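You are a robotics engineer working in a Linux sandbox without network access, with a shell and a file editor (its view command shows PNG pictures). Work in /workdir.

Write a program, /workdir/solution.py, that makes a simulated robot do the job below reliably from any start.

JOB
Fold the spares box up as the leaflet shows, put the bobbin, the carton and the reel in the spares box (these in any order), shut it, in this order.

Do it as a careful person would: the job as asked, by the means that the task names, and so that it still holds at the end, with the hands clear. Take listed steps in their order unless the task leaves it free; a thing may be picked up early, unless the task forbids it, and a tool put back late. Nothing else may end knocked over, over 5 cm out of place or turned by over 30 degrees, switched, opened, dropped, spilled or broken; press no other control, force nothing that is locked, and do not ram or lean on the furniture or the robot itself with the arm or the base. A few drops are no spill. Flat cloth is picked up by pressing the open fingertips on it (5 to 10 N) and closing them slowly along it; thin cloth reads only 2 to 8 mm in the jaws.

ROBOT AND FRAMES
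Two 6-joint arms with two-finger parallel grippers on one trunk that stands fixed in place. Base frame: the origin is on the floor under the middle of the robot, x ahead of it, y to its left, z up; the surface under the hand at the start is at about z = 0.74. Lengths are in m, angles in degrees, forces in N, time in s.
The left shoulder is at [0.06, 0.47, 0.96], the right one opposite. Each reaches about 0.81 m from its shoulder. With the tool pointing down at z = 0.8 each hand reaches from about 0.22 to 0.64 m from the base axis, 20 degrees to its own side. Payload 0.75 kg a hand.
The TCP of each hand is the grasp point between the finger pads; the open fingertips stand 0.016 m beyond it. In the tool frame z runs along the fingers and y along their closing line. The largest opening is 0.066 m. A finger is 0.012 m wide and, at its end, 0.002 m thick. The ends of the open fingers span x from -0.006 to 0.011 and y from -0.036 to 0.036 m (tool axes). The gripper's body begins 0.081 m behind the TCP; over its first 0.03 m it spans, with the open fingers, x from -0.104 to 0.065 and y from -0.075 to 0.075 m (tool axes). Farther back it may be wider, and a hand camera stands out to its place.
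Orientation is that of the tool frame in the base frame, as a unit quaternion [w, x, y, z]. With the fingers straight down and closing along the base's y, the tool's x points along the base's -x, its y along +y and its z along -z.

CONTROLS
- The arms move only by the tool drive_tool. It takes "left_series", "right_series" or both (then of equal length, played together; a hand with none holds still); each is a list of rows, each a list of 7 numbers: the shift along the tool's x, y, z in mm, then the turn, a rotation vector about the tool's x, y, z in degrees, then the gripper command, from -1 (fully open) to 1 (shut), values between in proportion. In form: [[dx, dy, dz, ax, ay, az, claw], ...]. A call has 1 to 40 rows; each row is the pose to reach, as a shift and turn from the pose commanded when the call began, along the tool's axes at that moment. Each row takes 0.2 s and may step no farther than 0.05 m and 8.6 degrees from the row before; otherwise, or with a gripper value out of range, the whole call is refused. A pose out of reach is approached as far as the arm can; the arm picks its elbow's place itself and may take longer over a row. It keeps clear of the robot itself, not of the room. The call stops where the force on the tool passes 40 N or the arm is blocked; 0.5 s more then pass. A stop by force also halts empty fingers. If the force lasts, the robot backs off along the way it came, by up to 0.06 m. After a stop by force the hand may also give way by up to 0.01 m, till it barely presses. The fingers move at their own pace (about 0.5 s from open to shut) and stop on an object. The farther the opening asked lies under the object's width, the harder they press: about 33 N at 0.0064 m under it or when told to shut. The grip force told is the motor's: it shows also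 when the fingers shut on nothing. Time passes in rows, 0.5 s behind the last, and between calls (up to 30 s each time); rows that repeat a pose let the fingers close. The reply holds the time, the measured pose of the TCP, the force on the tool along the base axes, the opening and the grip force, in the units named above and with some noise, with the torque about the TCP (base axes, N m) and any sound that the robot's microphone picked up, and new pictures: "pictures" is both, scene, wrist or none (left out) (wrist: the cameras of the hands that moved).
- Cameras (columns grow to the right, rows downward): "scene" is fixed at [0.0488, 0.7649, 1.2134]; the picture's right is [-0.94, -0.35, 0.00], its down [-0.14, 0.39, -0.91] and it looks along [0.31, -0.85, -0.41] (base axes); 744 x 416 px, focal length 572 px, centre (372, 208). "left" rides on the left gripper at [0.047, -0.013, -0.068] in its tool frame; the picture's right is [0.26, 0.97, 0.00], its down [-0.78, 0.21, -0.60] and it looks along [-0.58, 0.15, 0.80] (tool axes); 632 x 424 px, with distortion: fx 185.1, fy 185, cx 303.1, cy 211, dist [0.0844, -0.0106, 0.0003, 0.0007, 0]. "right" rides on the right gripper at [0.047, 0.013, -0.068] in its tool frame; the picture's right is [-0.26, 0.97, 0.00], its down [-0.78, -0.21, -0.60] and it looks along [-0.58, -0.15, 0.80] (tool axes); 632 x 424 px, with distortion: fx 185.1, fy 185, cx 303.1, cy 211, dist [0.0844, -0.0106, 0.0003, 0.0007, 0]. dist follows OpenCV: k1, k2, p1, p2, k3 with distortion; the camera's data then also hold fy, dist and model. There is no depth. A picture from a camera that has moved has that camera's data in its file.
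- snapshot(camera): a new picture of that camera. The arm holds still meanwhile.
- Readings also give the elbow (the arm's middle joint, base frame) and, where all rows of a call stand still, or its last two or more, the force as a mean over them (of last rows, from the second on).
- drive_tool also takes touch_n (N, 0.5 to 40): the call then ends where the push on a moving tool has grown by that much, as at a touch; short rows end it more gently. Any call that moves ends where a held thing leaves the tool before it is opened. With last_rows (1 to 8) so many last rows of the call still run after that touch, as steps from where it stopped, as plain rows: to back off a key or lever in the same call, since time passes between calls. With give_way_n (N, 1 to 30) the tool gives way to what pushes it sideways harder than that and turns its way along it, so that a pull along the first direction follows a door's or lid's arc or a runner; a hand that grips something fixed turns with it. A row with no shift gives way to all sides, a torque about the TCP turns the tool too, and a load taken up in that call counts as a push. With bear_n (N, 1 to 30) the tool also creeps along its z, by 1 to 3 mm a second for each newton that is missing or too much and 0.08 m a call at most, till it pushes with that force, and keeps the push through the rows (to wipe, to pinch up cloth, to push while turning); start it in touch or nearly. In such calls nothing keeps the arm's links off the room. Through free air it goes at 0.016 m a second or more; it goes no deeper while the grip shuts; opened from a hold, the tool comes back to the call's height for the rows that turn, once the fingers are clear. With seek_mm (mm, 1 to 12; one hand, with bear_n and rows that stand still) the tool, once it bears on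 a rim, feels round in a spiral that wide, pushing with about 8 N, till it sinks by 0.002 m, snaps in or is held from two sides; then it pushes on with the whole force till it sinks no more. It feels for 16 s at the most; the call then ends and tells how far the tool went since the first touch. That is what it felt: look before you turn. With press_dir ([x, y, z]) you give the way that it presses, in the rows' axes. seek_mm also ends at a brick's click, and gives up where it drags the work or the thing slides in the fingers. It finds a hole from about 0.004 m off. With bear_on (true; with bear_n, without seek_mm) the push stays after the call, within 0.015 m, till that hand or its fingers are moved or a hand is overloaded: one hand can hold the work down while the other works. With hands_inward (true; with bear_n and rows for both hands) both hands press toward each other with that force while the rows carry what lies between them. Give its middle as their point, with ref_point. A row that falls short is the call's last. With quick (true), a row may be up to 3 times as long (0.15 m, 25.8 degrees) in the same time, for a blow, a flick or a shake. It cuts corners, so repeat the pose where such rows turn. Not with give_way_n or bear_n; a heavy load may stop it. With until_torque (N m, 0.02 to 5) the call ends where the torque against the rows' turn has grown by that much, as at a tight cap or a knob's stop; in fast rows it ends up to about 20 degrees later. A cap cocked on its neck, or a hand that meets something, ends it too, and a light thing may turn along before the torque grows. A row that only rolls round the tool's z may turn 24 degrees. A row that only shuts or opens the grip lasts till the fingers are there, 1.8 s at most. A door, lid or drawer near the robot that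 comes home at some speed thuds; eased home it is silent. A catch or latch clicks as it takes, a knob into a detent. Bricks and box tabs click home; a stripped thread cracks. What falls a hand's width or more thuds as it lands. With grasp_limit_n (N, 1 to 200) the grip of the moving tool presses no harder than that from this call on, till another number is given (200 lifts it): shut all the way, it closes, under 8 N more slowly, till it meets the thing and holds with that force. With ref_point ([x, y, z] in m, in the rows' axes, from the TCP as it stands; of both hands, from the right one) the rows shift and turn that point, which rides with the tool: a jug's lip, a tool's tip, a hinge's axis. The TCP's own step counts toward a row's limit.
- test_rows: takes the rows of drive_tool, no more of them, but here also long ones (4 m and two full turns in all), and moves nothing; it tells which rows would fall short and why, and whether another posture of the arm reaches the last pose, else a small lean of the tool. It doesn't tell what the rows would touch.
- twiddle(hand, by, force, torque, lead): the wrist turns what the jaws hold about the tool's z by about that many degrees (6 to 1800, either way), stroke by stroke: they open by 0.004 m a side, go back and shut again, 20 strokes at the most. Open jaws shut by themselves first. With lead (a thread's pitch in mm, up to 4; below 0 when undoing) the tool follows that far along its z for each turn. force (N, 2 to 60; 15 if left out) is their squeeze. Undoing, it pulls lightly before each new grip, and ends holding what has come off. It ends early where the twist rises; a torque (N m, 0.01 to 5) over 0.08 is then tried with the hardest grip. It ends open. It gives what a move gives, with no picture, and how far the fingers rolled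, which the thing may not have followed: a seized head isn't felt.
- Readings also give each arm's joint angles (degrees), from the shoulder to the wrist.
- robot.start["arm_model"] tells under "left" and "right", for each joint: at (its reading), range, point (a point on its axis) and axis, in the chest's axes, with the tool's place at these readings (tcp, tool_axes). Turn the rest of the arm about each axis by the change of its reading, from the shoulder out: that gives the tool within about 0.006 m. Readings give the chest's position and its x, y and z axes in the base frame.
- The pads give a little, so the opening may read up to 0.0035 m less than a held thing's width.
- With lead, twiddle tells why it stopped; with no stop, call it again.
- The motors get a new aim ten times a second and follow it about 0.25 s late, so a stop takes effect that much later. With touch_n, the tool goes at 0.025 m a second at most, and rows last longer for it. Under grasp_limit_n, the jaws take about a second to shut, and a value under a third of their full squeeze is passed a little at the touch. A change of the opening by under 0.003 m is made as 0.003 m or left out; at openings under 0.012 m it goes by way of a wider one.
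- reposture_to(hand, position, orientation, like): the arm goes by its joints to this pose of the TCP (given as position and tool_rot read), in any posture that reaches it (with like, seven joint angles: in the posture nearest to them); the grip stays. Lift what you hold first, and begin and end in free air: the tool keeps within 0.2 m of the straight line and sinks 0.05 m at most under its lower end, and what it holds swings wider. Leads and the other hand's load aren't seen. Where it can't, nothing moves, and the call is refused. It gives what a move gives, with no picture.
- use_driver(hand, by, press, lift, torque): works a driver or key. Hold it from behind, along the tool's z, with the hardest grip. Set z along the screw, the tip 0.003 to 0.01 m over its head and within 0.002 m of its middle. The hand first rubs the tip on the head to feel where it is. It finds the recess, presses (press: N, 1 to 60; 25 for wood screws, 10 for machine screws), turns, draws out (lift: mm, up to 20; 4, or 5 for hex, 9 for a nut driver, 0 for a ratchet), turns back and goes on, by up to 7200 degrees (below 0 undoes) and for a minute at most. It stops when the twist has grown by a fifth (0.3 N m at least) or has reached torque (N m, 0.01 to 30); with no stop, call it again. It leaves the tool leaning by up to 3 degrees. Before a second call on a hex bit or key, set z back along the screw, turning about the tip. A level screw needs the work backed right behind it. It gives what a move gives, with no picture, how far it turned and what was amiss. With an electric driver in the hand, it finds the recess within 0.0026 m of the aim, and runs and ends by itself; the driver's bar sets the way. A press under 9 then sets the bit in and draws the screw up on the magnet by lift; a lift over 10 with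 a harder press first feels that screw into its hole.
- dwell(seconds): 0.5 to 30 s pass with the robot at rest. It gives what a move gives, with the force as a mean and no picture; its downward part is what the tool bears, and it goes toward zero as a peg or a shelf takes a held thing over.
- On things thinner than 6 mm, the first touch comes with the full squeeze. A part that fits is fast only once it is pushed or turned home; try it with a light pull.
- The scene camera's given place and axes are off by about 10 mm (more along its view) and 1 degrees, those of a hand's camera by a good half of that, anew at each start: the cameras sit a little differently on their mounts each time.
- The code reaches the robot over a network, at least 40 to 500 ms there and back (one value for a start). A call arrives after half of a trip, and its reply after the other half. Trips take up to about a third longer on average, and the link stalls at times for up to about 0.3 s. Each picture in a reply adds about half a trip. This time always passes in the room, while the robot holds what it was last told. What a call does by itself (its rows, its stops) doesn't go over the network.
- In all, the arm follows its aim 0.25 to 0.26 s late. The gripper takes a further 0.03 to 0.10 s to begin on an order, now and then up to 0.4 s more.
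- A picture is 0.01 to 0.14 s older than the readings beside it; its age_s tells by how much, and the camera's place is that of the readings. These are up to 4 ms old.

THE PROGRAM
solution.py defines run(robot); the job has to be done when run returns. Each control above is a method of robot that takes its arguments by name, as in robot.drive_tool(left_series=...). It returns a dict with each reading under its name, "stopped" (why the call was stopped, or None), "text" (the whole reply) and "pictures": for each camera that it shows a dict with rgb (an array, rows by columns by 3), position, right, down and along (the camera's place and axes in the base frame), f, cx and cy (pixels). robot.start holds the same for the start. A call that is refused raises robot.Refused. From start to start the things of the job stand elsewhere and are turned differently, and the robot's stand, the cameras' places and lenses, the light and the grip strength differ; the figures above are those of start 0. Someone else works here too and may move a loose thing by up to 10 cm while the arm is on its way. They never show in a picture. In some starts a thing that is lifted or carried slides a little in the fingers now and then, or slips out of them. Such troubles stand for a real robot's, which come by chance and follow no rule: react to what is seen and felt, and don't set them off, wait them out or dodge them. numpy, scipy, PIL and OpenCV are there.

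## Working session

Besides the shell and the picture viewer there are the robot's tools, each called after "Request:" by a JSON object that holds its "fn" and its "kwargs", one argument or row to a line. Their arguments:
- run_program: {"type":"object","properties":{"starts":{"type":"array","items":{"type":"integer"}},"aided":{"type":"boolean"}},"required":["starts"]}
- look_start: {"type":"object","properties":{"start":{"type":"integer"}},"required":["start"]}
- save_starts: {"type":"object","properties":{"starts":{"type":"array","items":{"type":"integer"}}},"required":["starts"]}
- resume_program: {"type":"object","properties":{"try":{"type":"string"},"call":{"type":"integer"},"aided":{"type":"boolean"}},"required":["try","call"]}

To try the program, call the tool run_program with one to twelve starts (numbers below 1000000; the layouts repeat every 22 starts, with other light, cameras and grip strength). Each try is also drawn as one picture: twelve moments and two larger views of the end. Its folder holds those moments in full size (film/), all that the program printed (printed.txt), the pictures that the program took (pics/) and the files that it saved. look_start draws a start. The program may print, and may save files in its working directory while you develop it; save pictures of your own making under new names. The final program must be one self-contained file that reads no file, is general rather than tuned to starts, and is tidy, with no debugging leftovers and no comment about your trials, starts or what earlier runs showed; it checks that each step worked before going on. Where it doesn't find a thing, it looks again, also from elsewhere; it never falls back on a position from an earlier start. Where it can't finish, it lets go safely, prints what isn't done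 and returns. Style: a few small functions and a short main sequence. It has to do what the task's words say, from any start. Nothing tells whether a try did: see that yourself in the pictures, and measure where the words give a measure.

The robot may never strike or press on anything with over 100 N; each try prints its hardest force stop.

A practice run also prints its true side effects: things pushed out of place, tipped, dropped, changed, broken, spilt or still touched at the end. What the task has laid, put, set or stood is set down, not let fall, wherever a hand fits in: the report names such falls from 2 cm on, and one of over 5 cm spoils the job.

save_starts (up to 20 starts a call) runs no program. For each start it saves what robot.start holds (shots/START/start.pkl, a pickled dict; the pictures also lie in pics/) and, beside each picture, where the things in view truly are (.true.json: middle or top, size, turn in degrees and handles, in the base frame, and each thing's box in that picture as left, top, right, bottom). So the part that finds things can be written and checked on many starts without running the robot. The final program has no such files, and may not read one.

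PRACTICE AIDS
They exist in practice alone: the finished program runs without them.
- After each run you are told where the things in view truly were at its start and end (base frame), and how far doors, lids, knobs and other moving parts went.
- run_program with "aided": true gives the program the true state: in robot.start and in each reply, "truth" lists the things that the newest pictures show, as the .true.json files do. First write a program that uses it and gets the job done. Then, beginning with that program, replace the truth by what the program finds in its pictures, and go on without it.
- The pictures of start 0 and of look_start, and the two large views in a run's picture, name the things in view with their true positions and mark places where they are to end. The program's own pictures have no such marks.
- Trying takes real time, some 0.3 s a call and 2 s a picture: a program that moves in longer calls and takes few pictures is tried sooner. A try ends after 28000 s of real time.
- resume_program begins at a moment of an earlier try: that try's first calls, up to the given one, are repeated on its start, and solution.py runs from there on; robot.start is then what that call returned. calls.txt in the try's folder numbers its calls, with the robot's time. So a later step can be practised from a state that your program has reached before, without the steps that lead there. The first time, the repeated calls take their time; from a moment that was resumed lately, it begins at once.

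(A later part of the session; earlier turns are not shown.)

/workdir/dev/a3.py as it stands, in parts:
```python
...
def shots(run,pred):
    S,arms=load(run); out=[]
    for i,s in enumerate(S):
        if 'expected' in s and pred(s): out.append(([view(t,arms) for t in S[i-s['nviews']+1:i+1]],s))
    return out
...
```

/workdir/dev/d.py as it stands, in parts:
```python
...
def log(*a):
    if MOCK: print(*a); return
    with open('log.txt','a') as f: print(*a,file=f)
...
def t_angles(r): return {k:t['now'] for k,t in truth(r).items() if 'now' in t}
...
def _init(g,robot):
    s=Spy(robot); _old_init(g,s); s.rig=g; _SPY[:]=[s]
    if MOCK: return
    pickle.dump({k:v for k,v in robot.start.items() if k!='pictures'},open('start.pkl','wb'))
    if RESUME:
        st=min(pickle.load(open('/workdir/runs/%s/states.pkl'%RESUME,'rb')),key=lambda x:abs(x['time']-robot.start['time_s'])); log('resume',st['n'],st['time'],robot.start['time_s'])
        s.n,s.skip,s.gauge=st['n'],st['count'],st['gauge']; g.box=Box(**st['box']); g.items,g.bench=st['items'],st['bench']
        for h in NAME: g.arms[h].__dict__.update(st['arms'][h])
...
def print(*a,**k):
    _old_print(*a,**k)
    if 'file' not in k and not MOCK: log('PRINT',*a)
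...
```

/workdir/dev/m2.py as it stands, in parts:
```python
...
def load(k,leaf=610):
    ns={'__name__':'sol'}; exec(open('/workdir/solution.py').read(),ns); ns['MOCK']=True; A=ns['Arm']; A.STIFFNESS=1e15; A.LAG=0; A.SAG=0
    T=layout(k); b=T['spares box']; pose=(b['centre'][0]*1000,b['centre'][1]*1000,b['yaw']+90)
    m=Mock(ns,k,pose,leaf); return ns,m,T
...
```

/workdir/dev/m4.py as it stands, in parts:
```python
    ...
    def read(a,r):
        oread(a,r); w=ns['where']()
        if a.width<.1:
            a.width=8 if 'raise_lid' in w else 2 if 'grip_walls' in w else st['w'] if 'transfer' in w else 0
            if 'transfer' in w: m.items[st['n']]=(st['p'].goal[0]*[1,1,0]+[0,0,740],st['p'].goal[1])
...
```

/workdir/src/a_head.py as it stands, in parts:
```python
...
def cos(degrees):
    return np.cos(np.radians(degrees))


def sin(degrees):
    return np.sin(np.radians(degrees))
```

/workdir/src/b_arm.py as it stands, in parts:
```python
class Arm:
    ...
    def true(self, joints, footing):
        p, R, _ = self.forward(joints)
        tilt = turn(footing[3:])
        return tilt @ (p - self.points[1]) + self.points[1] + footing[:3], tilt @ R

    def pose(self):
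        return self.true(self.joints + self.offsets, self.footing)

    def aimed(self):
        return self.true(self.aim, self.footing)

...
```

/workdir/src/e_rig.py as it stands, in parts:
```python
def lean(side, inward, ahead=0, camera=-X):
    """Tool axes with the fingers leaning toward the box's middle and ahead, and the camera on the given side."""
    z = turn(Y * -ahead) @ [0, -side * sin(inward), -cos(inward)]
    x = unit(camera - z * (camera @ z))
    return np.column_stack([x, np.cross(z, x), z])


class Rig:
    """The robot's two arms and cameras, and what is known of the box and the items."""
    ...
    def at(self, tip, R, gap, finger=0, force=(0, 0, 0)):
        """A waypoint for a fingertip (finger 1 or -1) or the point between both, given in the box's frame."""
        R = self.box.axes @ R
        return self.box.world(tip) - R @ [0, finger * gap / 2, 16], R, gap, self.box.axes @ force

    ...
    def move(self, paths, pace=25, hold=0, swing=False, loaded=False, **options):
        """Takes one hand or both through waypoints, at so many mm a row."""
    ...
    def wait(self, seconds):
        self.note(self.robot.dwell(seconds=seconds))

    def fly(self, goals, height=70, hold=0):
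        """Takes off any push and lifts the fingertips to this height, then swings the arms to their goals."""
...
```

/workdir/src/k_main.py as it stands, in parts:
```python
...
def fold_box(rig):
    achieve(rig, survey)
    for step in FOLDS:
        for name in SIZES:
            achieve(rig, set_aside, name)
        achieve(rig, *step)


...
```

```bash
cd /workdir && sed -n '/== fold_front/,$p' runs/044_start3/log.txt | cut -c1-200 | head -42; echo ......; sed -n '/== fold_front/,/== crease_back/p' runs/044_start21/log.txt | cut -c1-200 | head -42
```

```text
== fold_front  (resume at 282) spot 275 31 1
283 t485 fly<grip_walls l:e[1 0 1]F[-4 6 1]w44.1 r:e[2 1 2]F[-5 -8 1]w44.1  
  see [231] d[0 0 0] err[-0.8 -1.6  0. ] 
286 t488 grip_walls<fold_front l:e[1 0 1]F[-4 8 2]w1.9 r:e[0 1 1]F[-5 -8 1]w1.9 RS=89 LS=90 
287 t491 carry<fold_front l:e[2 1 1]F[-7 7 1]w1.9 r:e[2 0 1]F[-7 -9 0]w1.9 box[3 0 0]  
288 t494 rock<fold_front l:e[3 0 2]F[0 -1 4]w1.9 r:e[2 0 1]F[0 0 3]w1.9 box[-23 1 0] tilt50 LFE=87 FW=47 WT=3 
289 t495 wait<rock box[-23 1 0] tilt50  
290 t498 rock<fold_front l:e[2 1 4]F[-8 11 8]w1.9 r:e[2 1 4]F[-10 -12 5]w1.9 box[1 1 0] tilt2 LFE=83 FW=20 
291 t499 release_walls<fold_front l:e[0 -1 -3]F[-1 1 -4]w32.3 box[2 2 0] tilt2 LS=82 
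292 t500 fold_front r:e[2 1 4]F[-8 -9 10]w1.9 box[2 2 -1] tilt3 BW=3 
293 t504 fly<raise_front l:e[2 -1 0]F[4 -5 -4]w66.0 box[3 3 0] tilt2  
  see [98] d[1 0 0] err[-2.  -2.8  0.3] FW:27/20
295 t506 raise_front<fold_front l:e[2 -1 1]F[-3 3 4]w66.0 box[2 3 -1] tilt2  
296 t509 raise_front<fold_front l:e[-1 2 -1]F[-6 6 -2]w66.0 box[4 3 -1] tilt5 RS=92 LFE=87 FW=79 RFE=89 
297 t511 raise_front<fold_front l:e[0 1 2]F[-1 0 -4]w66.0 box[3 2 0] tilt2 RFE=86 LFE=83 FW=38 
298 t512 fly<roll_front l:e[1 1 1]F[0 0 -4]w66.0 box[3 2 0] tilt2  
299 t516 fly<roll_front l:e[3 1 1]F[-2 7 1]w0.0 box[3 2 0] tilt2  
300 t520 roll_front<fold_front l:e[-1 -1 1]F[-3 6 3]w39.8 box[5 2 0] IW=5 WT=6 LFE=87 FW=80 BW=0 RFE=89 
301 t521 roll_front<fold_front l:e[2 0 2]F[-6 7 5]w56.3 box[6 2 -1] WT=45 LFE=97 IW=13 FW=91 RFE=92 
302 t523 roll_front<fold_front l:e[-1 -1 2]F[-6 5 7]w46.2 box[6 2 -1] WT=83 LS=88 
303 t524 roll_front<fold_front l:e[3 0 1]F[-4 5 6]w42.4 box[6 2 -1] LFE=93 WT=98 IW=29 LS=91 
304 t525 roll_front<fold_front l:e[4 1 1]F[-1 5 4]w32.7 box[5 2 0] IW=54 
305 t527 roll_front<fold_front l:e[3 1 2]F[3 -1 4]w8.4 box[4 2 0] LFE=90 IW=109 WT=71 LS=88 
306 t530 roll_front<fold_front l:e[1 1 -3]F[-1 0 -4]w30.4 box[4 2 0]  
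307 t534 fly<roll_front l:e[2 -2 1]F[-3 2 -1]w0.0 box[4 2 0]  
308 t536 roll_front<fold_front l:e[2 0 2]F[-2 5 22]w0.0 box[4 2 0] IW=106 
309 t538 fly<park l:e[1 1 -4]F[0 1 -5]w0.0 box[4 2 0]  
310 t539 fly<park l:e[2 1 -2]F[7 -5 -4]w66.0 box[4 2 0]  
311 t541 release_walls<fold_front r:e[-1 2 -3]F[-1 -1 -4]w31.6 box[4 2 0]  
312 t543 fly<park l:e[1 2 -2]F[5 -3 -3]w66.0 r:e[0 1 -1]F[6 6 -2]w65.5 box[4 2 0]  
  item bobbin n2 err[1 -1 66]
  see [311] d[2 2 0] err[-2.1 -0.3  0.1] WT:101/70 IW:99/106 FW:101/90
PRINT Went wrong: fold_front: the front wall stands at 101 degrees
315 t545 fly<park l:e[0 0 -2]F[7 -4 -3]w66.0 r:e[1 2 4]F[-6 -5 1]w65.5  
  item bobbin n2 err[1 0 70]
  see [345] d[0 0 0] err[-2.  -0.2  0.1] WT:101/70 FW:102/90
318 t548 fly<grip_walls l:e[0 1 -1]F[-5 7 0]w44.1 r:e[-1 0 1]F[-6 -9 0]w43.7  
  see [192] d[1 0 0] err[-1.4 -0.5  0.1] WT:101/70 FW:102/90
321 t552 grip_walls<fold_front l:e[-2 2 -3]F[-4 3 1]w1.9 r:e[-2 1 -3]F[2 4 0]w1.9 RS=89 
322 t553 carry<fold_front l:e[-1 1 -3]F[5 -5 0]w1.9 r:e[0 0 -4]F[9 11 -3]w1.9  
323 t555 rock<fold_front l:e[2 1 1]F[1 -1 3]w1.9 r:e[1 2 4]F[1 2 1]w1.9 box[-24 1 0] tilt52  
324 t556 wait<rock box[-24 2 0] tilt52  
......
== fold_front  (resume at 318) spot 279 22 0
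319 t513 fly<grip_walls l:e[1 3 -1]F[-4 7 1]w43.5 r:e[2 1 1]F[-4 -7 1]w43.5  
  see [232] d[0 0 0] err[-0.6  0.3  0.2] 
322 t516 grip_walls<fold_front l:e[3 1 -1]F[-5 7 1]w1.8 r:e[1 1 2]F[-4 -7 2]w1.8 box[1 1 0] tilt1 LS=90 RS=90 
323 t518 carry<fold_front l:e[2 2 -1]F[-7 6 0]w1.8 r:e[1 2 1]F[-7 -7 2]w1.8 box[1 3 0]  
324 t521 rock<fold_front l:e[3 0 1]F[1 0 5]w1.8 r:e[-1 1 3]F[1 2 2]w1.8 box[-27 1 0] tilt49 LFE=87 FW=46 
325 t522 wait<rock box[-27 1 0] tilt49  
326 t525 rock<fold_front l:e[3 2 1]F[-7 9 6]w1.8 r:e[1 1 5]F[-9 -13 8]w1.8 box[-1 2 0] tilt3 BW=3 LFE=83 FW=19 
327 t526 release_walls<fold_front l:e[0 1 -7]F[-2 1 -4]w32.1 box[0 2 0] tilt3 LS=80 
328 t527 fold_front r:e[1 2 4]F[-7 -8 10]w1.8 box[1 3 -1] tilt1  
329 t531 fly<raise_front l:e[2 3 -2]F[4 -4 -4]w63.9 box[1 4 0] BW=0 
  see [117] d[1 3 0] err[-0.1 -0.7  0.3] FW:19/19
331 t533 raise_front<fold_front l:e[3 1 -1]F[-2 4 4]w63.9  
332 t536 raise_front<fold_front l:e[-1 2 -5]F[-5 4 -3]w64.5 box[2 0 0] tilt5 LFE=87 FW=80 RFE=89 
333 t538 raise_front<fold_front l:e[1 2 -3]F[-2 1 -5]w63.9 RFE=85 LFE=82 FW=38 
334 t539 fly<roll_front l:e[2 2 1]F[-1 2 -5]w63.9  
335 t542 fly<roll_front l:e[2 3 -2]F[-2 7 0]w0.0  
336 t546 roll_front<fold_front l:e[2 2 0]F[-4 6 2]w40.2 box[8 -3 -1] IW=5 WT=6 LFE=87 FW=81 RFE=89 
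337 t547 roll_front<fold_front l:e[2 0 3]F[-5 5 6]w56.4 box[8 -3 -1] LFE=97 WT=41 IW=13 FW=91 RFE=93 
338 t549 roll_front<fold_front l:e[2 1 0]F[-4 4 7]w46.2 box[8 -3 -1] WT=86 LS=89 RFE=90 
339 t550 roll_front<fold_front l:e[5 2 -1]F[-3 5 5]w42.6 box[8 -3 -1] LFE=92 WT=98 IW=32 
340 t551 roll_front<fold_front l:e[5 3 -3]F[-3 5 4]w32.4 box[7 -3 0] IW=58 
341 t553 roll_front<fold_front l:e[4 2 -3]F[5 -5 1]w8.4 box[5 -2 0] IW=103 WT=77 
342 t554 roll_front<fold_front l:e[3 3 -6]F[0 1 -4]w30.3 box[5 -2 0]  
343 t558 fly<roll_front l:e[3 0 -2]F[1 -1 -2]w0.0 box[5 -2 0] IW=100 
344 t559 roll_front<fold_front l:e[2 2 0]F[-1 1 22]w0.0 box[5 -2 0] WT=84 IW=96 
    heard: click, click
345 t561 fly<park l:e[2 5 -6]F[-2 1 -4]w0.0 box[5 -2 0]  
346 t563 fly<park l:e[3 3 -3]F[5 -3 -2]w66.0 box[5 -2 0]  
347 t564 release_walls<fold_front r:e[1 1 -5]F[-1 -1 -3]w31.8 box[5 -2 0]  
348 t566 fly<park l:e[3 3 -2]F[4 -3 -3]w66.0 r:e[-2 2 -2]F[6 5 -2]w66.0 box[5 -2 0]  
  see [362] d[4 -2 1] err[-1.2  0.   0.5] WT:102/84 IW:102/95 FW:94/89
== crease_back  (resume at 350) spot 371 26 0
```

```bash
cd /workdir && for f in runs/0[2-4]*/log.txt; do if grep -q 'roll_front' $f; then echo "--- $f"; grep -A1 'roll_front<fold_front' $f | grep -v '^--' | grep -v 'fly<' | head -11 | tail -6 | cut -c1-150; fi; done | tail -90
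```

```text
--- runs/041_start0/log.txt
315 t470 roll_front<fold_front l:e[2 0 1]F[-2 4 7]w42.3 box[5 0 0] LFE=92 WT=98 IW=30 
316 t472 roll_front<fold_front l:e[3 1 -1]F[-3 5 4]w31.8 box[4 0 0] IW=55 
317 t473 roll_front<fold_front l:e[3 1 0]F[6 -4 3]w8.3 box[4 0 0] IW=108 WT=72 
318 t476 roll_front<fold_front l:e[2 2 -2]F[0 2 -3]w30.2 box[4 0 0] WT=75 IW=104 
320 t482 roll_front<fold_front l:e[0 3 -1]F[0 1 21]w0.0 box[4 0 0] WT=81 IW=98 
    heard: click, click
--- runs/041_start12/log.txt
350 t550 roll_front<fold_front l:e[4 1 1]F[-2 4 5]w42.6 box[7 2 -1] LFE=93 WT=98 IW=28 
351 t552 roll_front<fold_front l:e[5 3 0]F[-2 5 5]w32.1 box[6 3 0] IW=54 
352 t554 roll_front<fold_front l:e[3 3 1]F[4 -3 3]w8.4 box[6 2 0] LFE=90 IW=107 WT=74 
353 t556 roll_front<fold_front l:e[1 1 -2]F[-1 0 -3]w29.7 box[5 3 0] WT=77 IW=102 
355 t561 roll_front<fold_front l:e[0 3 0]F[0 4 24]w0.0 box[5 3 0] WT=82 IW=97 
    heard: click, click
--- runs/041_start5/log.txt
380 t604 roll_front<fold_front l:e[4 0 0]F[-2 5 5]w42.3 box[6 -1 -1] LFE=93 WT=98 IW=31 
381 t605 roll_front<fold_front l:e[5 2 -2]F[-2 5 5]w32.5 box[5 -1 0] IW=56 
382 t607 roll_front<fold_front l:e[4 1 -1]F[3 -1 2]w8.4 box[3 -1 0] LFE=90 IW=108 WT=73 
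383 t609 roll_front<fold_front l:e[1 1 -5]F[0 0 -4]w30.4 box[3 -1 0] WT=77 IW=102 
385 t615 roll_front<fold_front l:e[0 2 -2]F[0 3 21]w0.0 box[3 -1 0] WT=81 IW=98 
    heard: click, click
--- runs/044_start1/log.txt
266 t447 roll_front<fold_front l:e[4 1 1]F[7 -5 2]w8.2 box[4 -1 1] IW=109 WT=71 
267 t449 roll_front<fold_front l:e[1 0 -1]F[-1 1 -4]w29.5 box[4 0 1]  
269 t454 roll_front<fold_front l:e[0 1 -2]F[1 0 18]w0.0 box[4 0 1] IW=67 LFE=88 WT=55 FW=52 RFE=88 
296 t497 roll_front<fold_front l:e[1 2 -1]F[-2 5 1]w40.5 box[5 1 0]  
297 t498 roll_front<fold_front l:e[2 2 0]F[-3 5 3]w56.2 box[5 1 0]  
298 t500 roll_front<fold_front l:e[-8 -5 4]F[-17 14 19]w47.1 box[16 -7 -1] IW=14 WT=106 FW=33 LS=90 
--- runs/044_start21/log.txt
339 t550 roll_front<fold_front l:e[5 2 -1]F[-3 5 5]w42.6 box[8 -3 -1] LFE=92 WT=98 IW=32 
340 t551 roll_front<fold_front l:e[5 3 -3]F[-3 5 4]w32.4 box[7 -3 0] IW=58 
341 t553 roll_front<fold_front l:e[4 2 -3]F[5 -5 1]w8.4 box[5 -2 0] IW=103 WT=77 
342 t554 roll_front<fold_front l:e[3 3 -6]F[0 1 -4]w30.3 box[5 -2 0]  
344 t559 roll_front<fold_front l:e[2 2 0]F[-1 1 22]w0.0 box[5 -2 0] WT=84 IW=96 
    heard: click, click
--- runs/044_start3/log.txt
305 t527 roll_front<fold_front l:e[3 1 2]F[3 -1 4]w8.4 box[4 2 0] LFE=90 IW=109 WT=71 LS=88 
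306 t530 roll_front<fold_front l:e[1 1 -3]F[-1 0 -4]w30.4 box[4 2 0]  
308 t536 roll_front<fold_front l:e[2 0 2]F[-2 5 22]w0.0 box[4 2 0] IW=106 
335 t581 roll_front<fold_front l:e[1 -1 2]F[-3 7 1]w40.2 box[0 2 0]  
336 t582 roll_front<fold_front l:e[2 -1 3]F[-5 7 6]w56.5 box[0 2 0]  
337 t584 roll_front<fold_front l:e[-3 -8 16]F[-18 18 28]w46.4 box[8 -4 0] IW=24 LFE=91 WT=93 LS=90 RFE=91 
```

```bash
cd /workdir && ls; ls start0 start0/pics; ls shots/0; python3 - <<'P'
import json
d=json.load(open('/workdir/shots/0/pics/000_scene.true.json')) if __import__('os').path.exists('/workdir/shots/0/pics/000_scene.true.json') else None
print(json.dumps(d)[:6000] if d else None)
P
```

```text
b
dev
last
log.txt
mk
pics
runs
sheet.py
shots
solution.py
src
src_old1
start0
v
start0:
pics

start0/pics:
000_left.json
000_left.png
000_right.json
000_right.png
000_scene.json
000_scene.png
pics
start.pkl
{"time_s": 0.0, "things": [{"name": "spares box", "centre": [0.295, 0.066, 0.741], "size": [0.153, 0.133, 0.003], "yaw": -120.0, "tilt": 0, "foot_top_z": [0.74, 0.743], "box": [304, 240, 433, 313]}, {"name": "bobbin", "centre": [0.475, 0.286, 0.749], "size": [0.036, 0.028, 0.018], "yaw": 149.0, "tilt": 0, "foot_top_z": [0.74, 0.758], "box": [165, 312, 198, 345]}, {"name": "spares box inside", "top": [0.297, 0.065, 0.743], "size": [0.126, 0.096], "yaw": -120.0}, {"name": "carton", "centre": [0.437, 0.208, 0.748], "size": [0.052, 0.03, 0.017], "yaw": -83.0, "tilt": 0, "foot_top_z": [0.74, 0.757], "box": [220, 285, 257, 319]}, {"name": "reel", "centre": [0.265, -0.218, 0.749], "size": [0.036, 0.036, 0.018], "yaw": 119.0, "tilt": 0, "foot_top_z": [0.74, 0.758], "box": [426, 190, 446, 206]}, {"name": "spares box right lid wing", "centre": [0.404, -0.099, 0.741], "handles": [[0.407, -0.114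, 0.741]], "moves": "turns", "axis": [-0.87, 0.5, 0.0], "pivot": [0.41, -0.083, 0.741], "now": 0.0, "shut_open": [90.0, 0.0], "box": [321, 206, 363, 230]}, {"name": "spares box right back ear", "centre": [0.323, -0.064, 0.741], "handles": [[0.342, -0.07, 0.741]], "moves": "turns", "axis": [-0.5, -0.87, 0.0], "pivot": [0.301, -0.052, 0.741], "now": 0.0, "shut_open": [90.0, 0.0], "box": [363, 224, 400, 241]}, {"name": "spares box lid", "centre": [0.446, -0.02, 0.741], "moves": "turns", "axis": [-0.5, -0.87, 0.0], "pivot": [0.392, 0.01, 0.741], "now": -0.0, "shut_open": [90.0, 0.0], "box": [251, 207, 360, 259]}, {"name": "spares box lid flap", "centre": [0.515, -0.06, 0.741], "handles": [[0.524, -0.065, 0.741]], "moves": "turns", "axis": [-0.5, -0.87, 0.0], "pivot": [0.499, -0.051, 0.741], "now": 0.0, "shut_open": [90.0, 0.0], "box": [249, 203, 316, 230]}, {"name": "spares box back wall", "centre": [0.373, 0.022, 0.741], "moves": "turns", "axis": [-0.5, -0.87, 0.0], "pivot": [0.353, 0.033, 0.741], "now": -0.0, "shut_open": [90.0, 0.0], "box": [288, 231, 380, 272]}, {"name": "spares box left side", "centre": [0.345, 0.152, 0.741], "moves": "turns", "axis": [0.87, -0.5, 0.0], "pivot": [0.333, 0.132, 0.741], "now": -0.0, "shut_open": [90.0, 0.0], "box": [280, 272, 359, 325]}, {"name": "spares box left front ear", "centre": [0.265, 0.197, 0.741], "handles": [[0.241, 0.201, 0.741]], "moves": "turns", "axis": [0.5, 0.87, 0.0], "pivot": [0.29, 0.184, 0.741], "now": -0.0, "shut_open": [90.0, 0.0], "box": [334, 312, 385, 344]}, {"name": "spares box right side", "centre": [0.246, -0.02, 0.741], "moves": "turns", "axis": [-0.87, 0.5, 0.0], "pivot": [0.257, 0.0, 0.741], "now": -0.0, "shut_open": [90.0, 0.0], "box": [382, 233, 441, 270]}, {"name": "spares box left lid wing", "centre": [0.492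, 0.055, 0.741], "handles": [[0.507, 0.061, 0.741]], "moves": "turns", "axis": [0.87, -0.5, 0.0], "pivot": [0.482, 0.042, 0.741], "now": 0.0, "shut_open": [90.0, 0.0], "box": [238, 232, 288, 260]}, {"name": "spares box left back ear", "centre": [0.421, 0.108, 0.741], "handles": [[0.433, 0.09, 0.741]], "moves": "turns", "axis": [-0.5, -0.87, 0.0], "pivot": [0.4, 0.121, 0.741], "now": 0.0, "shut_open": [90.0, 0.0], "box": [269, 259, 303, 283]}, {"name": "spares box front wall", "centre": [0.218, 0.11, 0.741], "moves": "turns", "axis": [0.5, 0.87, 0.0], "pivot": [0.238, 0.099, 0.741], "now": -0.0, "shut_open": [90.0, 0.0], "box": [360, 277, 430, 330]}]}
```

```bash
cd /workdir && python3 - <<'P'
import pickle
sh=pickle.load(open('runs/044_start3/shots.pkl','rb'))
for s in sh:
    if s['n'] in (313,314,):
        for t in s['truth']:
            if any(k in t['name'] for k in ('front wall','wall top','inner','tab','slot')): print(s['n'],t)
P
ls dev; ls runs/044_start3 runs/044_start3/pics | head -30; tail -30 runs/044_start3/printed.txt | cut -c1-400
```

```text
313 {'name': 'spares box wall top', 'centre': [0.303, 0.024, 0.788], 'moves': 'turns', 'axis': [0.0, 1.0, 0.0], 'pivot': [0.299, 0.024, 0.787], 'now': 70.3, 'shut_open': [90.0, 0.0]}
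313 {'name': 'spares box inner wall', 'centre': [0.307, 0.024, 0.767], 'handles': [[0.308, 0.024, 0.753]], 'moves': 'turns', 'axis': [0.0, 1.0, 0.0], 'pivot': [0.306, 0.024, 0.789], 'now': 106.4, 'shut_open': [90.0, 0.0]}
313 {'name': 'spares box front wall', 'centre': [0.3, 0.024, 0.764], 'moves': 'turns', 'axis': [0.0, 1.0, 0.0], 'pivot': [0.3, 0.024, 0.741], 'now': 89.6, 'shut_open': [90.0, 0.0]}
313 {'name': 'spares box wall top', 'centre': [0.303, 0.024, 0.788], 'moves': 'turns', 'axis': [0.0, 1.0, 0.0], 'pivot': [0.299, 0.024, 0.787], 'now': 70.3, 'shut_open': [90.0, 0.0]}
313 {'name': 'spares box inner wall', 'centre': [0.307, 0.024, 0.767], 'handles': [[0.308, 0.024, 0.753]], 'moves': 'turns', 'axis': [0.0, 1.0, 0.0], 'pivot': [0.306, 0.024, 0.789], 'now': 106.4, 'shut_open': [90.0, 0.0]}
313 {'name': 'spares box front wall', 'centre': [0.3, 0.024, 0.764], 'moves': 'turns', 'axis': [0.0, 1.0, 0.0], 'pivot': [0.3, 0.024, 0.741], 'now': 89.6, 'shut_open': [90.0, 0.0]}
314 {'name': 'spares box wall top', 'centre': [0.303, 0.024, 0.788], 'moves': 'turns', 'axis': [0.0, 1.0, 0.0], 'pivot': [0.299, 0.024, 0.787], 'now': 70.3, 'shut_open': [90.0, 0.0]}
314 {'name': 'spares box inner wall', 'centre': [0.307, 0.024, 0.767], 'handles': [[0.308, 0.024, 0.753]], 'moves': 'turns', 'axis': [0.0, 1.0, 0.0], 'pivot': [0.306, 0.024, 0.789], 'now': 106.4, 'shut_open': [90.0, 0.0]}
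314 {'name': 'spares box front wall', 'centre': [0.3, 0.024, 0.764], 'moves': 'turns', 'axis': [0.0, 1.0, 0.0], 'pivot': [0.3, 0.024, 0.741], 'now': 89.6, 'shut_open': [90.0, 0.0]}
314 {'name': 'spares box wall top', 'centre': [0.303, 0.024, 0.788], 'moves': 'turns', 'axis': [0.0, 1.0, 0.0], 'pivot': [0.299, 0.024, 0.787], 'now': 70.3, 'shut_open': [90.0, 0.0]}
314 {'name': 'spares box inner wall', 'centre': [0.307, 0.024, 0.767], 'handles': [[0.308, 0.024, 0.753]], 'moves': 'turns', 'axis': [0.0, 1.0, 0.0], 'pivot': [0.306, 0.024, 0.789], 'now': 106.4, 'shut_open': [90.0, 0.0]}
314 {'name': 'spares box front wall', 'centre': [0.3, 0.024, 0.764], 'moves': 'turns', 'axis': [0.0, 1.0, 0.0], 'pivot': [0.3, 0.024, 0.741], 'now': 89.6, 'shut_open': [90.0, 0.0]}
a1.py
a2.py
a3.py
a4.py
a5.py
a6.py
a7.py
arm2.py
base.py
cam4.pkl
cams.pkl
d.py
e1.py
e10.py
e11.py
e12.py
e13.py
e14.py
e15.py
e16.py
e17.py
e18.py
e2.py
e3.py
e4.py
e5.py
e6.py
e7.py
e8.py
e9.py
f1.py
fing.py
fit0.py
fit1.py
fit2.py
fit3.py
fits.pkl
geo.py
h.py
kin.py
m2.py
m3.py
m4.py
m5.py
main0.py
mock.py
ops.py
q5.py
rect.py
t1.py
t10.py
t11.py
t12.py
t13.py
t14.py
t2.py
t3.py
t4.py
t5.py
t6.py
t7.py
t8.py
t9.py
tops.py
v0.py
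x1.py
x2.py
runs/044_start3:
calls.txt
film
film.png
log.txt
pics
printed.txt
servo.pkl
shots.pkl
solution.py
start.pkl
states.pkl

runs/044_start3/pics:
000_left.json
000_left.png
000_right.json
000_right.png
000_scene.json
000_scene.png
002_left.json
002_left.png
003_right.json
003_right.png
005_left.json
005_left.png
006_right.json
006_right.png
009_left.json
009_left.png
Went wrong: fold_wing -1: the right wing stands at 8 degrees
Went wrong: fold_wing -1: the right wing stands at 8 degrees
Went wrong: fold_front: the front wall stands at 101 degrees
Went wrong: fold_front: stopped in row 3 (left hand): the force on the tool passed its limit at 40 N (the readings are from after the stop); the commanded pose is now the measured one
Went wrong: fold_front: a pose is out of reach
Went wrong: fold_front: a pose is out of reach
Not done: folding the box, putting the items in, shutting the box (fold_front: a pose is out of reach)
```

```bash
cd /workdir && python3 - <<'P'
s=open('dev/d.py').read()
s=s.replace("""st=min(pickle.load(open('/workdir/runs/%s/states.pkl'%RESUME,'rb')),key=lambda x:abs(x['time']-robot.start['time_s']))""",
"""st=min([x for r in ([RESUME] if isinstance(RESUME,str) else RESUME) for x in pickle.load(open('/workdir/runs/%s/states.pkl'%r,'rb'))],key=lambda x:abs(x['time']-robot.start['time_s']))""")
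s+='''
def fine(rig,tag):
    a=t_angles(rig.robot.r); f,w,i=(a.get(k,0) for k in ('front wall','wall top','inner wall'))
    d=lambda t: np.array([-cos(t),sin(t)]); p=np.array([-66.4,1.5])+45.6*d(f)+6.5*d(f+w)+45.7*d(f+w+i)
    log(f'      FINE {tag}: FW{f} WT{w} IW{i} tab u{p[0]:.1f} z{p[1]:.1f}', ' '.join(f"{A.name[0]}:e{(rig.box.axes.T@(A.pose()[0]-A.aimed()[0])).round(1)}" for A in rig.arms.values()))
'''
open('dev/d.py','w').write(s)
P
cat > dev/x3.py <<'P'
RESUME=['044_start1','044_start3']
def roll_front(rig, side):
    def finger(u, z, gap, ahead=20, press=0):
        R = lean(side, 15, ahead, side * Y)
        return rig.at((u+shift, side * 38, z), R, gap, np.sign(R[0, 1]), Z * -press)
    shift=0
    fine(rig,'begin')
    rig.fly({side: finger(-120, 120, 0, 12)}, height=120)
    for pace, hold, points in (
            (12, 0, [(-150, 100, 0, 12), (-150, 54, 0, 12), (-122, 70, 0), (-100, 80, 20), (-72, 84, 40)]),
            (10, 0, [(-48, 79, 52), (-36, 66, 56)]),
            (8, 1, [(-29, 52, 56), (-27, 46, 46, 20, 3)]),
            (8, 1, [(-27, 36, 45, 15, 4), (-30, 26, 42, 10, 4)]),
            (8, 1, [(-35, 18, 37, 4, 4), (-40, 11, 32, 0, 4)])):
        rig.move({side: [finger(*point) for point in points]}, pace, hold); fine(rig,'roll')
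    shift=4
    for gap in (26,22,18,14,11,8,5):
        rig.move({side:[finger(-68+gap if gap>10 else -63+gap/2,9,gap,0)]},8,3); fine(rig,f'gap{gap}')
    rig.move({side:[finger(-55,9,16,0)]},8,3); fine(rig,'open')
    rig.move({side:[finger(-63,9,0,0)]},8,3); fine(rig,'hard')
    rig.move({side:[finger(-55,9,16,0)]},8,3); fine(rig,'open')
    rig.wait(3); fine(rig,'wait')
    rig.move({side:[finger(-48,9,30,0),finger(-48,70,30,0)]}); fine(rig,'up')
    seat = lambda z,press: rig.at((-62+shift, side * 20, z), lean(side, 20), 0, force=Z * -press)
    rig.fly({side: seat(75,0)})
    rig.move({side:[seat(54,0)]},hold=1)
    for z,press in ((51,0),(49,2),(48,5),(48,8),(48,11),(48,14),(48,18)):
        rig.move({side:[seat(z,press)]},hold=2); fine(rig,f'press{press}')
    rig.move({side:[seat(75,0)]}); fine(rig,'end')
    raise SystemExit
def run(robot):
    rig=Rig(robot)
    try: fold_box(rig)
    except SystemExit: pass
P
./b dev/d.py dev/x3.py
```

```text
(no output)
```

Request:
{"fn": "resume_program", "kwargs": {
  "try": "044_start1",
  "call": 243,
  "aided": true
}}

```text
start 1: the program ran to its end; ended at 480 s after 45 calls; force stops 0; side effects: spares right side is still touched; picture: runs/045_start1/film.png
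truly, at the start (base frame, m): spares box middle [0.328, -0.018, 0.741], turned -109.0 degrees; bobbin middle [0.329, 0.17, 0.749], turned 24.0 degrees; spares box inside top [0.33, -0.019, 0.743], turned -109.0 degrees; carton middle [0.521, 0.118, 0.748], turned -159.0 degrees; reel middle [0.379, -0.206, 0.749], turned -42.0 degrees; spares box left side middle [0.36, 0.075, 0.741], turned to -0.0 degrees (shut 90.0, open 0.0); spares box left front ear middle [0.273, 0.105, 0.741], turned to -0.0 degrees (shut 90.0, open 0.0); spares box left back ear middle [0.444, 0.046, 0.741], turned to 0.0 degrees (shut 90.0, open 0.0); spares box right side middle [0.296, -0.112, 0.741], turned to -0.0 degrees (shut 90.0, open 0.0); spares box right back ear middle [0.38, -0.141, 0.741], turned to 0.0 degrees (shut 90.0, open 0.0); spares box back wall middle [0.413, -0.047, 0.741], turned to -0.0 degrees (shut 90.0, open 0.0); spares box right front ear middle [0.209, -0.082, 0.741], turned to -0.0 degrees (shut 90.0, open 0.0); spares box right lid wing middle [0.466, -0.159, 0.741], turned to 0.0 degrees (shut 90.0, open 0.0); spares box front wall middle [0.244, 0.01, 0.741], turned to -0.0 degrees (shut 90.0, open 0.0); spares box wall top middle [0.219, 0.019, 0.741], turned to -0.0 degrees (shut 90.0, open 0.0); spares box lid middle [0.492, -0.075, 0.741], turned to -0.0 degrees (shut 90.0, open 0.0)
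truly, at the end (base frame, m): spares box middle [0.366, 0.024, 0.741], turned -90.0 degrees; bobbin middle [0.281, 0.243, 0.749], turned 45.0 degrees; spares box inside top [0.368, 0.024, 0.743], turned -90.0 degrees; carton middle [0.41, 0.239, 0.748], turned -180.0 degrees; reel middle [0.379, -0.206, 0.749], turned -42.0 degrees; spares box right side middle [0.366, -0.053, 0.764], turned to 89.4 degrees (shut 90.0, open 0.0); spares box right back ear middle [0.429, -0.027, 0.764], turned to 90.5 degrees (shut 90.0, open 0.0); spares box wall top middle [0.303, 0.024, 0.787], turned to 85.8 degrees (shut 90.0, open 0.0); spares box left front ear middle [0.303, 0.072, 0.765], turned to 89.6 degrees (shut 90.0, open 0.0); spares box inner wall middle [0.307, 0.024, 0.765], turned to 93.3 degrees (shut 90.0, open 0.0); spares box front wall middle [0.299, 0.024, 0.764], turned to 89.3 degrees (shut 90.0, open 0.0); spares box right front ear middle [0.303, -0.024, 0.764], turned to 89.6 degrees (shut 90.0, open 0.0); spares box back wall middle [0.456, 0.024, 0.741], turned to 0.0 degrees (shut 90.0, open 0.0); spares box left side middle [0.366, 0.101, 0.764], turned to 89.0 degrees (shut 90.0, open 0.0); spares box left back ear middle [0.43, 0.075, 0.764], turned to 89.4 degrees (shut 90.0, open 0.0); spares box right lid wing middle [0.542, -0.045, 0.758], turned to 99.9 degrees (shut 90.0, open 0.0)
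truly, parts that move: spares box left side turns from 90 (shut) to 0 (open) degrees: -0 at the start, -0 to 135.2 on the way, 89 at the end; spares box left front ear turns from 90 (shut) to 0 (open) degrees: -0 at the start, -1.7 to 153.3 on the way, 89.6 at the end; spares box left back ear turns from 90 (shut) to 0 (open) degrees: 0 at the start, -1.7 to 151.2 on the way, 89.4 at the end; spares box right side turns from 90 (shut) to 0 (open) degrees: -0 at the start, -0 to 135.6 on the way, 89.4 at the end; spares box right back ear turns from 90 (shut) to 0 (open) degrees: 0 at the start, -2.5 to 152.8 on the way, 90.5 at the end; spares box back wall turns from 90 (shut) to 0 (open) degrees: -0 at the start, -1.8 to 2.5 on the way, 0 at the end; spares box right front ear turns from 90 (shut) to 0 (open) degrees: -0 at the start, -2.5 to 153.4 on the way, 89.6 at the end; spares box right lid wing turns from 90 (shut) to 0 (open) degrees: 0 at the start, 0 to 172 on the way, 99.9 at the end
```

```bash
cd /workdir; cut -c1-170 runs/045*/log.txt | grep -v '^[0-9]* t[0-9]* \(fly\|grip\|carry\|rock\|wait\)'
```

```text
resume 243 403.9 404.1
== fold_front  (resume at 243) spot 265 27 1
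  see [217] d[1 0 0] err[ 0.1  0.4 -0.1] 
252 t420 release_walls<fold_front l:e[2 0 -5]F[-2 0 -3]w31.9 box[-1 0 0] tilt2 LS=81 
253 t420 fold_front r:e[1 0 4]F[-4 -6 10]w1.9 box[0 0 0] tilt2  
  see [110] d[-2 0 0] err[-2.3 -0.9  0. ] FW:26/20
256 t426 raise_front<fold_front l:e[1 1 0]F[-2 2 3]w63.8 box[2 1 0] tilt2  
257 t428 raise_front<fold_front l:e[0 2 -1]F[-5 4 -2]w64.2 box[4 0 0] tilt4 LFE=86 FW=77 RFE=89 
258 t431 raise_front<fold_front l:e[1 0 2]F[-2 1 -4]w63.8 box[3 -1 1] tilt1 RFE=86 LFE=83 FW=38 
      FINE begin: FW37.5 WT1.4 IW1.4 tab u-142.5 z62.9 l:e[1.3 0.4 2.3] r:e[ 3.4 -0.2  3.1]
261 t439 roll_front<fold_front l:e[-1 -1 1]F[-4 7 1]w39.3 box[5 0 0] IW=5 WT=6 LFE=87 FW=80 RFE=89 
      FINE roll: FW80.0 WT6.2 IW5.3 tab u-73.6 z98.6 l:e[-0.5 -1.3  1.2] r:e[ 3.9 -0.4  2.4]
262 t440 roll_front<fold_front l:e[1 -1 3]F[-4 8 6]w55.7 box[6 0 0] WT=41 LFE=97 IW=13 FW=91 
      FINE roll: FW90.7 WT40.8 IW13.2 tab u-24.2 z78.4 l:e[ 1.4 -1.3  3.4] r:e[ 3.9 -0.4  2.4]
263 t442 roll_front<fold_front l:e[-1 -1 0]F[-5 4 6]w45.6 box[6 0 0] WT=84 LS=89 
      FINE roll: FW90.6 WT84.2 IW12.1 tab u-14.1 z42.2 l:e[-0.6 -1.2  0.3] r:e[ 3.9 -0.4  2.4]
264 t443 roll_front<fold_front l:e[2 0 2]F[-2 5 6]w42.0 box[6 0 0] LFE=92 WT=98 IW=30 
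      FINE roll: FW90.3 WT98.2 IW30.4 tab u-24.2 z17.4 l:e[ 2.5 -0.4  1.6] r:e[ 3.9 -0.2  2.4]
265 t444 roll_front<fold_front l:e[3 1 -1]F[-2 3 4]w32.7 box[4 0 0] IW=56 
      FINE roll: FW90.3 WT97.8 IW56.3 tab u-40.0 z5.0 l:e[ 3.5  1.3 -0.6] r:e[3.4 0.4 2.4]
266 t446 roll_front<fold_front l:e[0 1 1]F[-5 5 5]w26.8 box[3 0 1]  
      FINE gap26: FW90.3 WT97.4 IW57.7 tab u-40.7 z4.7 l:e[-0.3  0.7  0.7] r:e[2.9 0.8 2.4]
267 t447 roll_front<fold_front l:e[1 0 1]F[1 0 8]w23.6 box[5 0 0] IW=64 WT=95 
      FINE gap22: FW88.6 WT95.1 IW64.2 tab u-43.8 z4.3 l:e[1.5 0.4 0.5] r:e[ 3.8 -0.   2.3]
268 t448 roll_front<fold_front l:e[1 1 1]F[3 -2 1]w19.8 box[5 0 0] IW=81 FW=88 WT=84 
      FINE gap18: FW88.5 WT84.2 IW80.6 tab u-48.0 z4.1 l:e[1.3 0.6 0.5] r:e[3.8 0.  2.2]
269 t450 roll_front<fold_front l:e[1 0 1]F[4 -2 -1]w15.4 box[5 0 0] IW=97 WT=74 
      FINE gap14: FW89.0 WT74.4 IW96.6 tab u-53.0 z3.9 l:e[1.3 0.2 0.5] r:e[ 3.8 -0.1  2.2]
270 t451 roll_front<fold_front l:e[0 0 0]F[1 -2 0]w11.4 box[5 0 0] IW=101 WT=78 stopped in row 2 (left hand): the held thing left the tool; the commanded pose is now the 
271 t452 roll_front<fold_front l:e[0 0 0]F[5 -6 -3]w11.6 box[5 0 0]  
      FINE gap11: FW89.5 WT78.3 IW100.6 tab u-59.2 z2.8 l:e[-0.   0.1 -0.3] r:e[ 3.9 -0.3  2.3]
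272 t454 roll_front<fold_front l:e[-1 0 0]F[5 -5 0]w9.1 box[4 0 1]  
      FINE gap8: FW89.6 WT79.5 IW100.9 tab u-60.3 z2.6 l:e[-0.6  0.  -0.1] r:e[ 3.6 -0.   2.5]
273 t455 roll_front<fold_front l:e[-1 0 0]F[4 -3 0]w8.6 box[4 0 1]  
      FINE gap5: FW89.6 WT79.5 IW101.0 tab u-60.4 z2.6 l:e[-0.7  0.1  0.1] r:e[3.5 0.1 2.5]
274 t457 roll_front<fold_front l:e[-1 0 0]F[2 -3 -4]w15.6 box[4 0 1]  
      FINE open: FW89.5 WT79.6 IW99.3 tab u-59.1 z2.6 l:e[-0.8  0.2  0.3] r:e[3.5 0.1 2.5]
275 t458 roll_front<fold_front l:e[-1 0 0]F[2 -4 0]w8.4 box[3 0 1]  
    heard: click, click
      FINE hard: FW89.7 WT80.5 IW100.0 tab u-60.4 z2.5 l:e[-0.8  0.3  0.3] r:e[3.2 0.3 2.5]
276 t460 roll_front<fold_front l:e[-1 1 1]F[0 -2 -3]w16.3 box[4 0 0]  
      FINE open: FW89.4 WT80.3 IW98.6 tab u-59.1 z2.6 l:e[-1.2  0.5  0.5] r:e[3.3 0.3 2.5]
      FINE wait: FW89.4 WT80.3 IW98.6 tab u-59.1 z2.6 l:e[-1.4  0.3  1.5] r:e[3.3 0.3 2.5]
278 t465 roll_front<fold_front l:e[-1 -1 -2]F[-1 1 -4]w30.2 box[4 0 0]  
      FINE up: FW89.4 WT80.3 IW98.6 tab u-59.1 z2.6 l:e[-0.6 -0.9 -2.1] r:e[3.3 0.3 2.5]
280 t470 roll_front<fold_front l:e[-2 0 0]F[2 -2 2]w0.0 box[4 0 0]  
281 t471 roll_front<fold_front l:e[-2 1 -1]F[0 -1 3]w0.0 box[4 0 0]  
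      FINE press0: FW89.4 WT80.3 IW98.6 tab u-59.1 z2.6 l:e[-1.9  0.5 -0.9] r:e[3.4 0.2 2.5]
282 t472 roll_front<fold_front l:e[-2 0 -1]F[-1 1 5]w0.0 box[4 0 0]  
      FINE press2: FW89.4 WT80.3 IW98.6 tab u-59.1 z2.6 l:e[-1.7  0.1 -0.5] r:e[3.4 0.2 2.5]
283 t474 roll_front<fold_front l:e[-1 0 0]F[1 1 11]w0.0 box[4 0 0]  
      FINE press5: FW89.8 WT80.3 IW98.6 tab u-59.1 z2.5 l:e[-1.4  0.   0.1] r:e[3.4 0.1 2.4]
284 t475 roll_front<fold_front l:e[-1 0 0]F[0 0 13]w0.0 box[4 0 0] WT=82 IW=98 
      FINE press8: FW89.6 WT81.5 IW97.5 tab u-59.2 z2.4 l:e[-1.3  0.1 -0.1] r:e[3.4 0.1 2.4]
285 t476 roll_front<fold_front l:e[-1 0 0]F[-1 0 15]w0.0 box[4 0 0]  
      FINE press11: FW89.7 WT81.7 IW97.3 tab u-59.2 z2.4 l:e[-1.2  0.1 -0.1] r:e[3.5 0.1 2.4]
286 t477 roll_front<fold_front l:e[-1 0 0]F[-1 3 16]w0.0 box[4 0 0] WT=85 IW=94 
      FINE press14: FW89.6 WT84.6 IW94.4 tab u-59.1 z2.1 l:e[-1.2  0.1 -0.4] r:e[3.5 0.1 2.4]
287 t478 roll_front<fold_front l:e[-1 0 -1]F[-1 3 18]w0.0 box[4 0 0]  
      FINE press18: FW89.6 WT85.6 IW93.5 tab u-59.2 z2.0 l:e[-1.2  0.1 -0.5] r:e[3.5 0.1 2.4]
288 t480 roll_front<fold_front l:e[0 -1 0]F[-1 2 -4]w0.0 box[4 0 0]  
      FINE end: FW89.3 WT85.8 IW93.3 tab u-59.2 z2.0 l:e[-0.2 -0.6 -0.4] r:e[3.3 0.3 2.4]
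```

```bash
cd /workdir && sed -n '/== fold_wing -1/,/== fold_front/p' runs/044_start3/log.txt | cut -c1-170 | grep -v 'item\|fly<'; echo; sed -n '/== fold_wing 1/,/== fold_front/p' runs/044_start21/log.txt | cut -c1-170 | grep -v 'item\|fly<' | head -60
```

```text
== fold_wing -1 (resume at 207) spot 270 27 0
  see [172] d[0 0 0] err[-0.1 -1.2  0.2] 
211 t380 pin<fold_wing l:e[-2 -2 1]F[-1 1 23]w0.0  
  see [86] d[1 -1 0] err[-0.1 -1.8  0.1] RW:-0/0
214 t383 settle<lift_edge r:e[2 -1 -1]F[3 2 3]w65.8  
215 t384 lift_edge<fold_wing r:e[-1 0 -1]F[-9 -11 10]w66.0  
216 t385 lift_edge<fold_wing r:e[-2 1 -1]F[-7 -20 4]w66.0  
217 t388 lift_edge<fold_wing r:e[-2 -6 -17]F[-2 -21 -6]w65.8 box[3 4 0]  
218 t389 lift_edge<fold_wing r:e[-2 2 -4]F[-1 -1 -3]w65.8 box[3 4 0]  
  see [66] d[1 3 0] err[-1.3 -0.9 -0.3] RW:22/1
222 t394 settle<lift_edge r:e[0 -1 1]F[0 -1 2]w65.8  
223 t396 lift_edge<fold_wing r:e[-3 6 2]F[-4 -3 -1]w65.8  
224 t398 fold_wing r:e[-1 1 -2]F[-11 -13 16]w24.9  
225 t402 wait<fold_wing  
226 t404 fold_wing r:e[-3 1 -6]F[8 6 -5]w44.2  
  see [237] d[0 0 0] err[-0.  -1.8 -0.2] RW:8/1
PRINT Went wrong: fold_wing -1: the right wing stands at 8 degrees
  see [235] d[0 0 0] err[-0.3 -2.2 -0.2] 
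  see [177] d[0 0 0] err[-0.  -2.   0.2] 
237 t416 pin<fold_wing l:e[-1 -3 1]F[-2 2 22]w0.0  
  see [90] d[1 -1 0] err[ 0.3 -2.   0. ] RW:8/1
240 t419 settle<lift_edge r:e[-1 -1 0]F[0 0 2]w66.0  
241 t421 lift_edge<fold_wing r:e[1 0 -1]F[-11 -12 11]w66.0  
242 t422 lift_edge<fold_wing r:e[0 1 -1]F[-8 -22 6]w66.0  
243 t424 lift_edge<fold_wing r:e[1 -6 -16]F[-1 -19 -7]w66.0 box[3 4 0]  
244 t426 lift_edge<fold_wing r:e[2 1 -2]F[2 2 -3]w66.0 box[3 4 0]  
  see [78] d[2 3 0] err[-1.1 -1.  -0. ] RW:18/1
248 t430 settle<lift_edge r:e[1 -1 0]F[1 2 2]w66.0  
249 t432 lift_edge<fold_wing r:e[-4 6 2]F[-2 -3 -2]w66.0  
250 t435 fold_wing r:e[-4 0 -3]F[-9 -11 15]w24.9  
251 t439 wait<fold_wing  
252 t441 fold_wing r:e[-1 -1 -4]F[6 5 -4]w47.1  
  see [254] d[0 0 0] err[-0.7 -1.2 -0.2] RW:8/1
PRINT Went wrong: fold_wing -1: the right wing stands at 8 degrees
  see [272] d[0 0 0] err[-0.9 -1.3 -0.2] 
  see [150] d[0 0 0] err[-0.8 -1.2 -0.1] 
263 t454 pin<fold_wing l:e[-1 -1 1]F[-3 5 25]w0.0  
  see [90] d[1 -1 0] err[ 0.1 -2.   0. ] RW:1/1
266 t456 settle<lift_edge r:e[1 1 1]F[2 2 3]w66.0  
267 t458 lift_edge<fold_wing r:e[0 1 0]F[-4 -4 8]w66.0  
268 t459 lift_edge<fold_wing r:e[-2 1 -1]F[-5 -20 5]w66.0  
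269 t462 lift_edge<fold_wing r:e[-2 -2 -7]F[-4 -12 -7]w66.0 RW=41 
270 t463 lift_edge<fold_wing r:e[-2 0 -8]F[0 -1 -5]w66.0 RW=14 
  see [98] d[-1 0 0] err[-0.5 -1.9  0. ] RW:13/14
274 t468 settle<lift_edge r:e[-1 -1 0]F[-3 -3 3]w66.0  
275 t469 lift_edge<fold_wing r:e[0 2 1]F[-4 -7 -3]w66.0 RW=65 
276 t472 fold_wing r:e[1 2 2]F[-8 -9 15]w27.6 RW=172 
277 t476 wait<fold_wing  
278 t478 fold_wing r:e[-2 0 -6]F[3 1 -4]w46.8 RW=100 
  see [292] d[-1 1 0] err[-0.6 -1.4  0. ] RW:100/100
== fold_front  (resume at 282) spot 275 31 1

== fold_wing 1 (resume at 187) spot 267 29 1
  see [210] d[0 0 0] err[-0.3  0.3  0.1] 
191 t335 pin<fold_wing r:e[-2 2 0]F[-6 -4 19]w0.0  
  see [99] d[0 0 0] err[-0.3 -0.1  0.3] LW:1/0
194 t338 settle<lift_edge l:e[3 4 -2]F[1 -1 3]w66.0  
195 t339 lift_edge<fold_wing l:e[-1 1 -1]F[-3 5 9]w66.0  
196 t340 lift_edge<fold_wing l:e[-1 -1 0]F[-8 20 7]w66.0  
197 t342 lift_edge<fold_wing l:e[-2 9 -21]F[2 18 -11]w66.0 box[3 -2 0]  
198 t344 lift_edge<fold_wing l:e[-1 0 -3]F[1 -1 -4]w66.0 box[4 -2 -1]  
  see [60] d[2 -2 0] err[-1.5  0.6  0.6] LW:20/1
202 t348 settle<lift_edge l:e[0 2 -2]F[-3 2 2]w66.0  
203 t350 lift_edge<fold_wing l:e[-1 -6 3]F[-1 3 -3]w66.0  
204 t352 fold_wing l:e[0 -1 -2]F[-8 9 16]w24.6  
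205 t356 wait<fold_wing  
206 t358 fold_wing l:e[-1 -1 -3]F[6 -6 -4]w44.4  
  see [199] d[0 0 0] err[-0.7  0.8  0.3] LW:5/1
PRINT Went wrong: fold_wing 1: the left wing stands at 5 degrees
  see [198] d[0 0 0] err[-0.7  0.5  0.3] 
  see [193] d[1 0 0] err[0.1 0.7 0.3] 
217 t369 pin<fold_wing r:e[-2 3 0]F[-2 -4 23]w0.0  
  see [100] d[0 0 0] err[-0.2  0.6 -0. ] LW:1/1
220 t372 settle<lift_edge l:e[3 1 -2]F[1 -1 2]w66.0  
221 t373 lift_edge<fold_wing l:e[1 0 -1]F[0 3 11]w66.0  
222 t374 lift_edge<fold_wing l:e[-1 -1 0]F[-8 19 6]w66.0  
223 t377 lift_edge<fold_wing l:e[-3 12 -23]F[1 20 -17]w66.0  
224 t378 lift_edge<fold_wing l:e[-2 0 -3]F[0 1 -4]w66.0 box[3 -3 0]  
  see [70] d[2 -2 0] err[-1.   0.6  0.4] LW:20/1
228 t382 settle<lift_edge l:e[0 2 0]F[-2 2 3]w66.0  
229 t384 lift_edge<fold_wing l:e[-3 -5 -1]F[-2 1 -3]w66.0  
230 t387 fold_wing l:e[0 0 -3]F[-8 10 17]w24.6  
231 t390 wait<fold_wing  
232 t393 fold_wing l:e[-1 0 -5]F[7 -5 -4]w46.5  
  see [185] d[-1 0 0] err[-0.9  1.1 -0.1] LW:5/1
PRINT Went wrong: fold_wing 1: the left wing stands at 5 degrees
  see [214] d[0 0 0] err[-0.8  0.9 -0.1] 
  see [183] d[1 0 0] err[ 0.1  0.9 -0. ] 
243 t404 pin<fold_wing r:e[-4 3 0]F[-6 -8 22]w0.0  
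  see [94] d[0 0 0] err[ 0.1  1.  -0.1] LW:1/1
246 t407 settle<lift_edge l:e[-1 3 -3]F[-2 0 3]w66.0  
247 t408 lift_edge<fold_wing l:e[1 1 0]F[-7 6 9]w66.0  
248 t410 lift_edge<fold_wing l:e[1 0 0]F[-9 24 6]w66.0  
249 t412 lift_edge<fold_wing l:e[3 5 -11]F[2 9 -5]w66.0 box[4 -3 0]  
250 t413 lift_edge<fold_wing l:e[1 -1 -4]F[-1 0 -3]w66.0 box[4 -3 0]  
  see [71] d[3 -2 0] err[-0.8  0.7  0.5] LW:20/2
254 t418 settle<lift_edge l:e[-1 3 -4]F[-5 3 4]w66.0  
255 t419 lift_edge<fold_wing l:e[-2 -7 1]F[-1 1 -3]w66.0  
256 t422 fold_wing l:e[1 -1 -2]F[-5 6 12]w24.9  
257 t426 wait<fold_wing  
258 t428 fold_wing l:e[0 -1 -1]F[6 -6 -3]w47.1  
  see [226] d[0 1 0] err[-0.5  0.9 -0. ] LW:1/1
PRINT Went wrong: fold_wing 1: the left wing stands at 1 degrees
  see [198] d[0 0 0] err[-0.6  1.1 -0.1] 
  see [201] d[0 -1 0] err[-0.3  0.6  0.1] 
269 t439 pin<fold_wing r:e[-3 3 0]F[2 -1 22]w0.0  
  see [97] d[0 0 0] err[0.1 1.1 0.1] LW:1/1
272 t442 settle<lift_edge l:e[2 2 -2]F[2 -2 2]w66.0  
273 t443 lift_edge<fold_wing l:e[0 1 0]F[-4 3 9]w66.0  
274 t444 lift_edge<fold_wing l:e[-2 -1 -1]F[-10 22 8]w66.0  
275 t447 lift_edge<fold_wing l:e[-2 10 -20]F[2 18 -10]w66.0  
276 t448 lift_edge<fold_wing l:e[0 1 -6]F[-1 1 -4]w66.0  
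```

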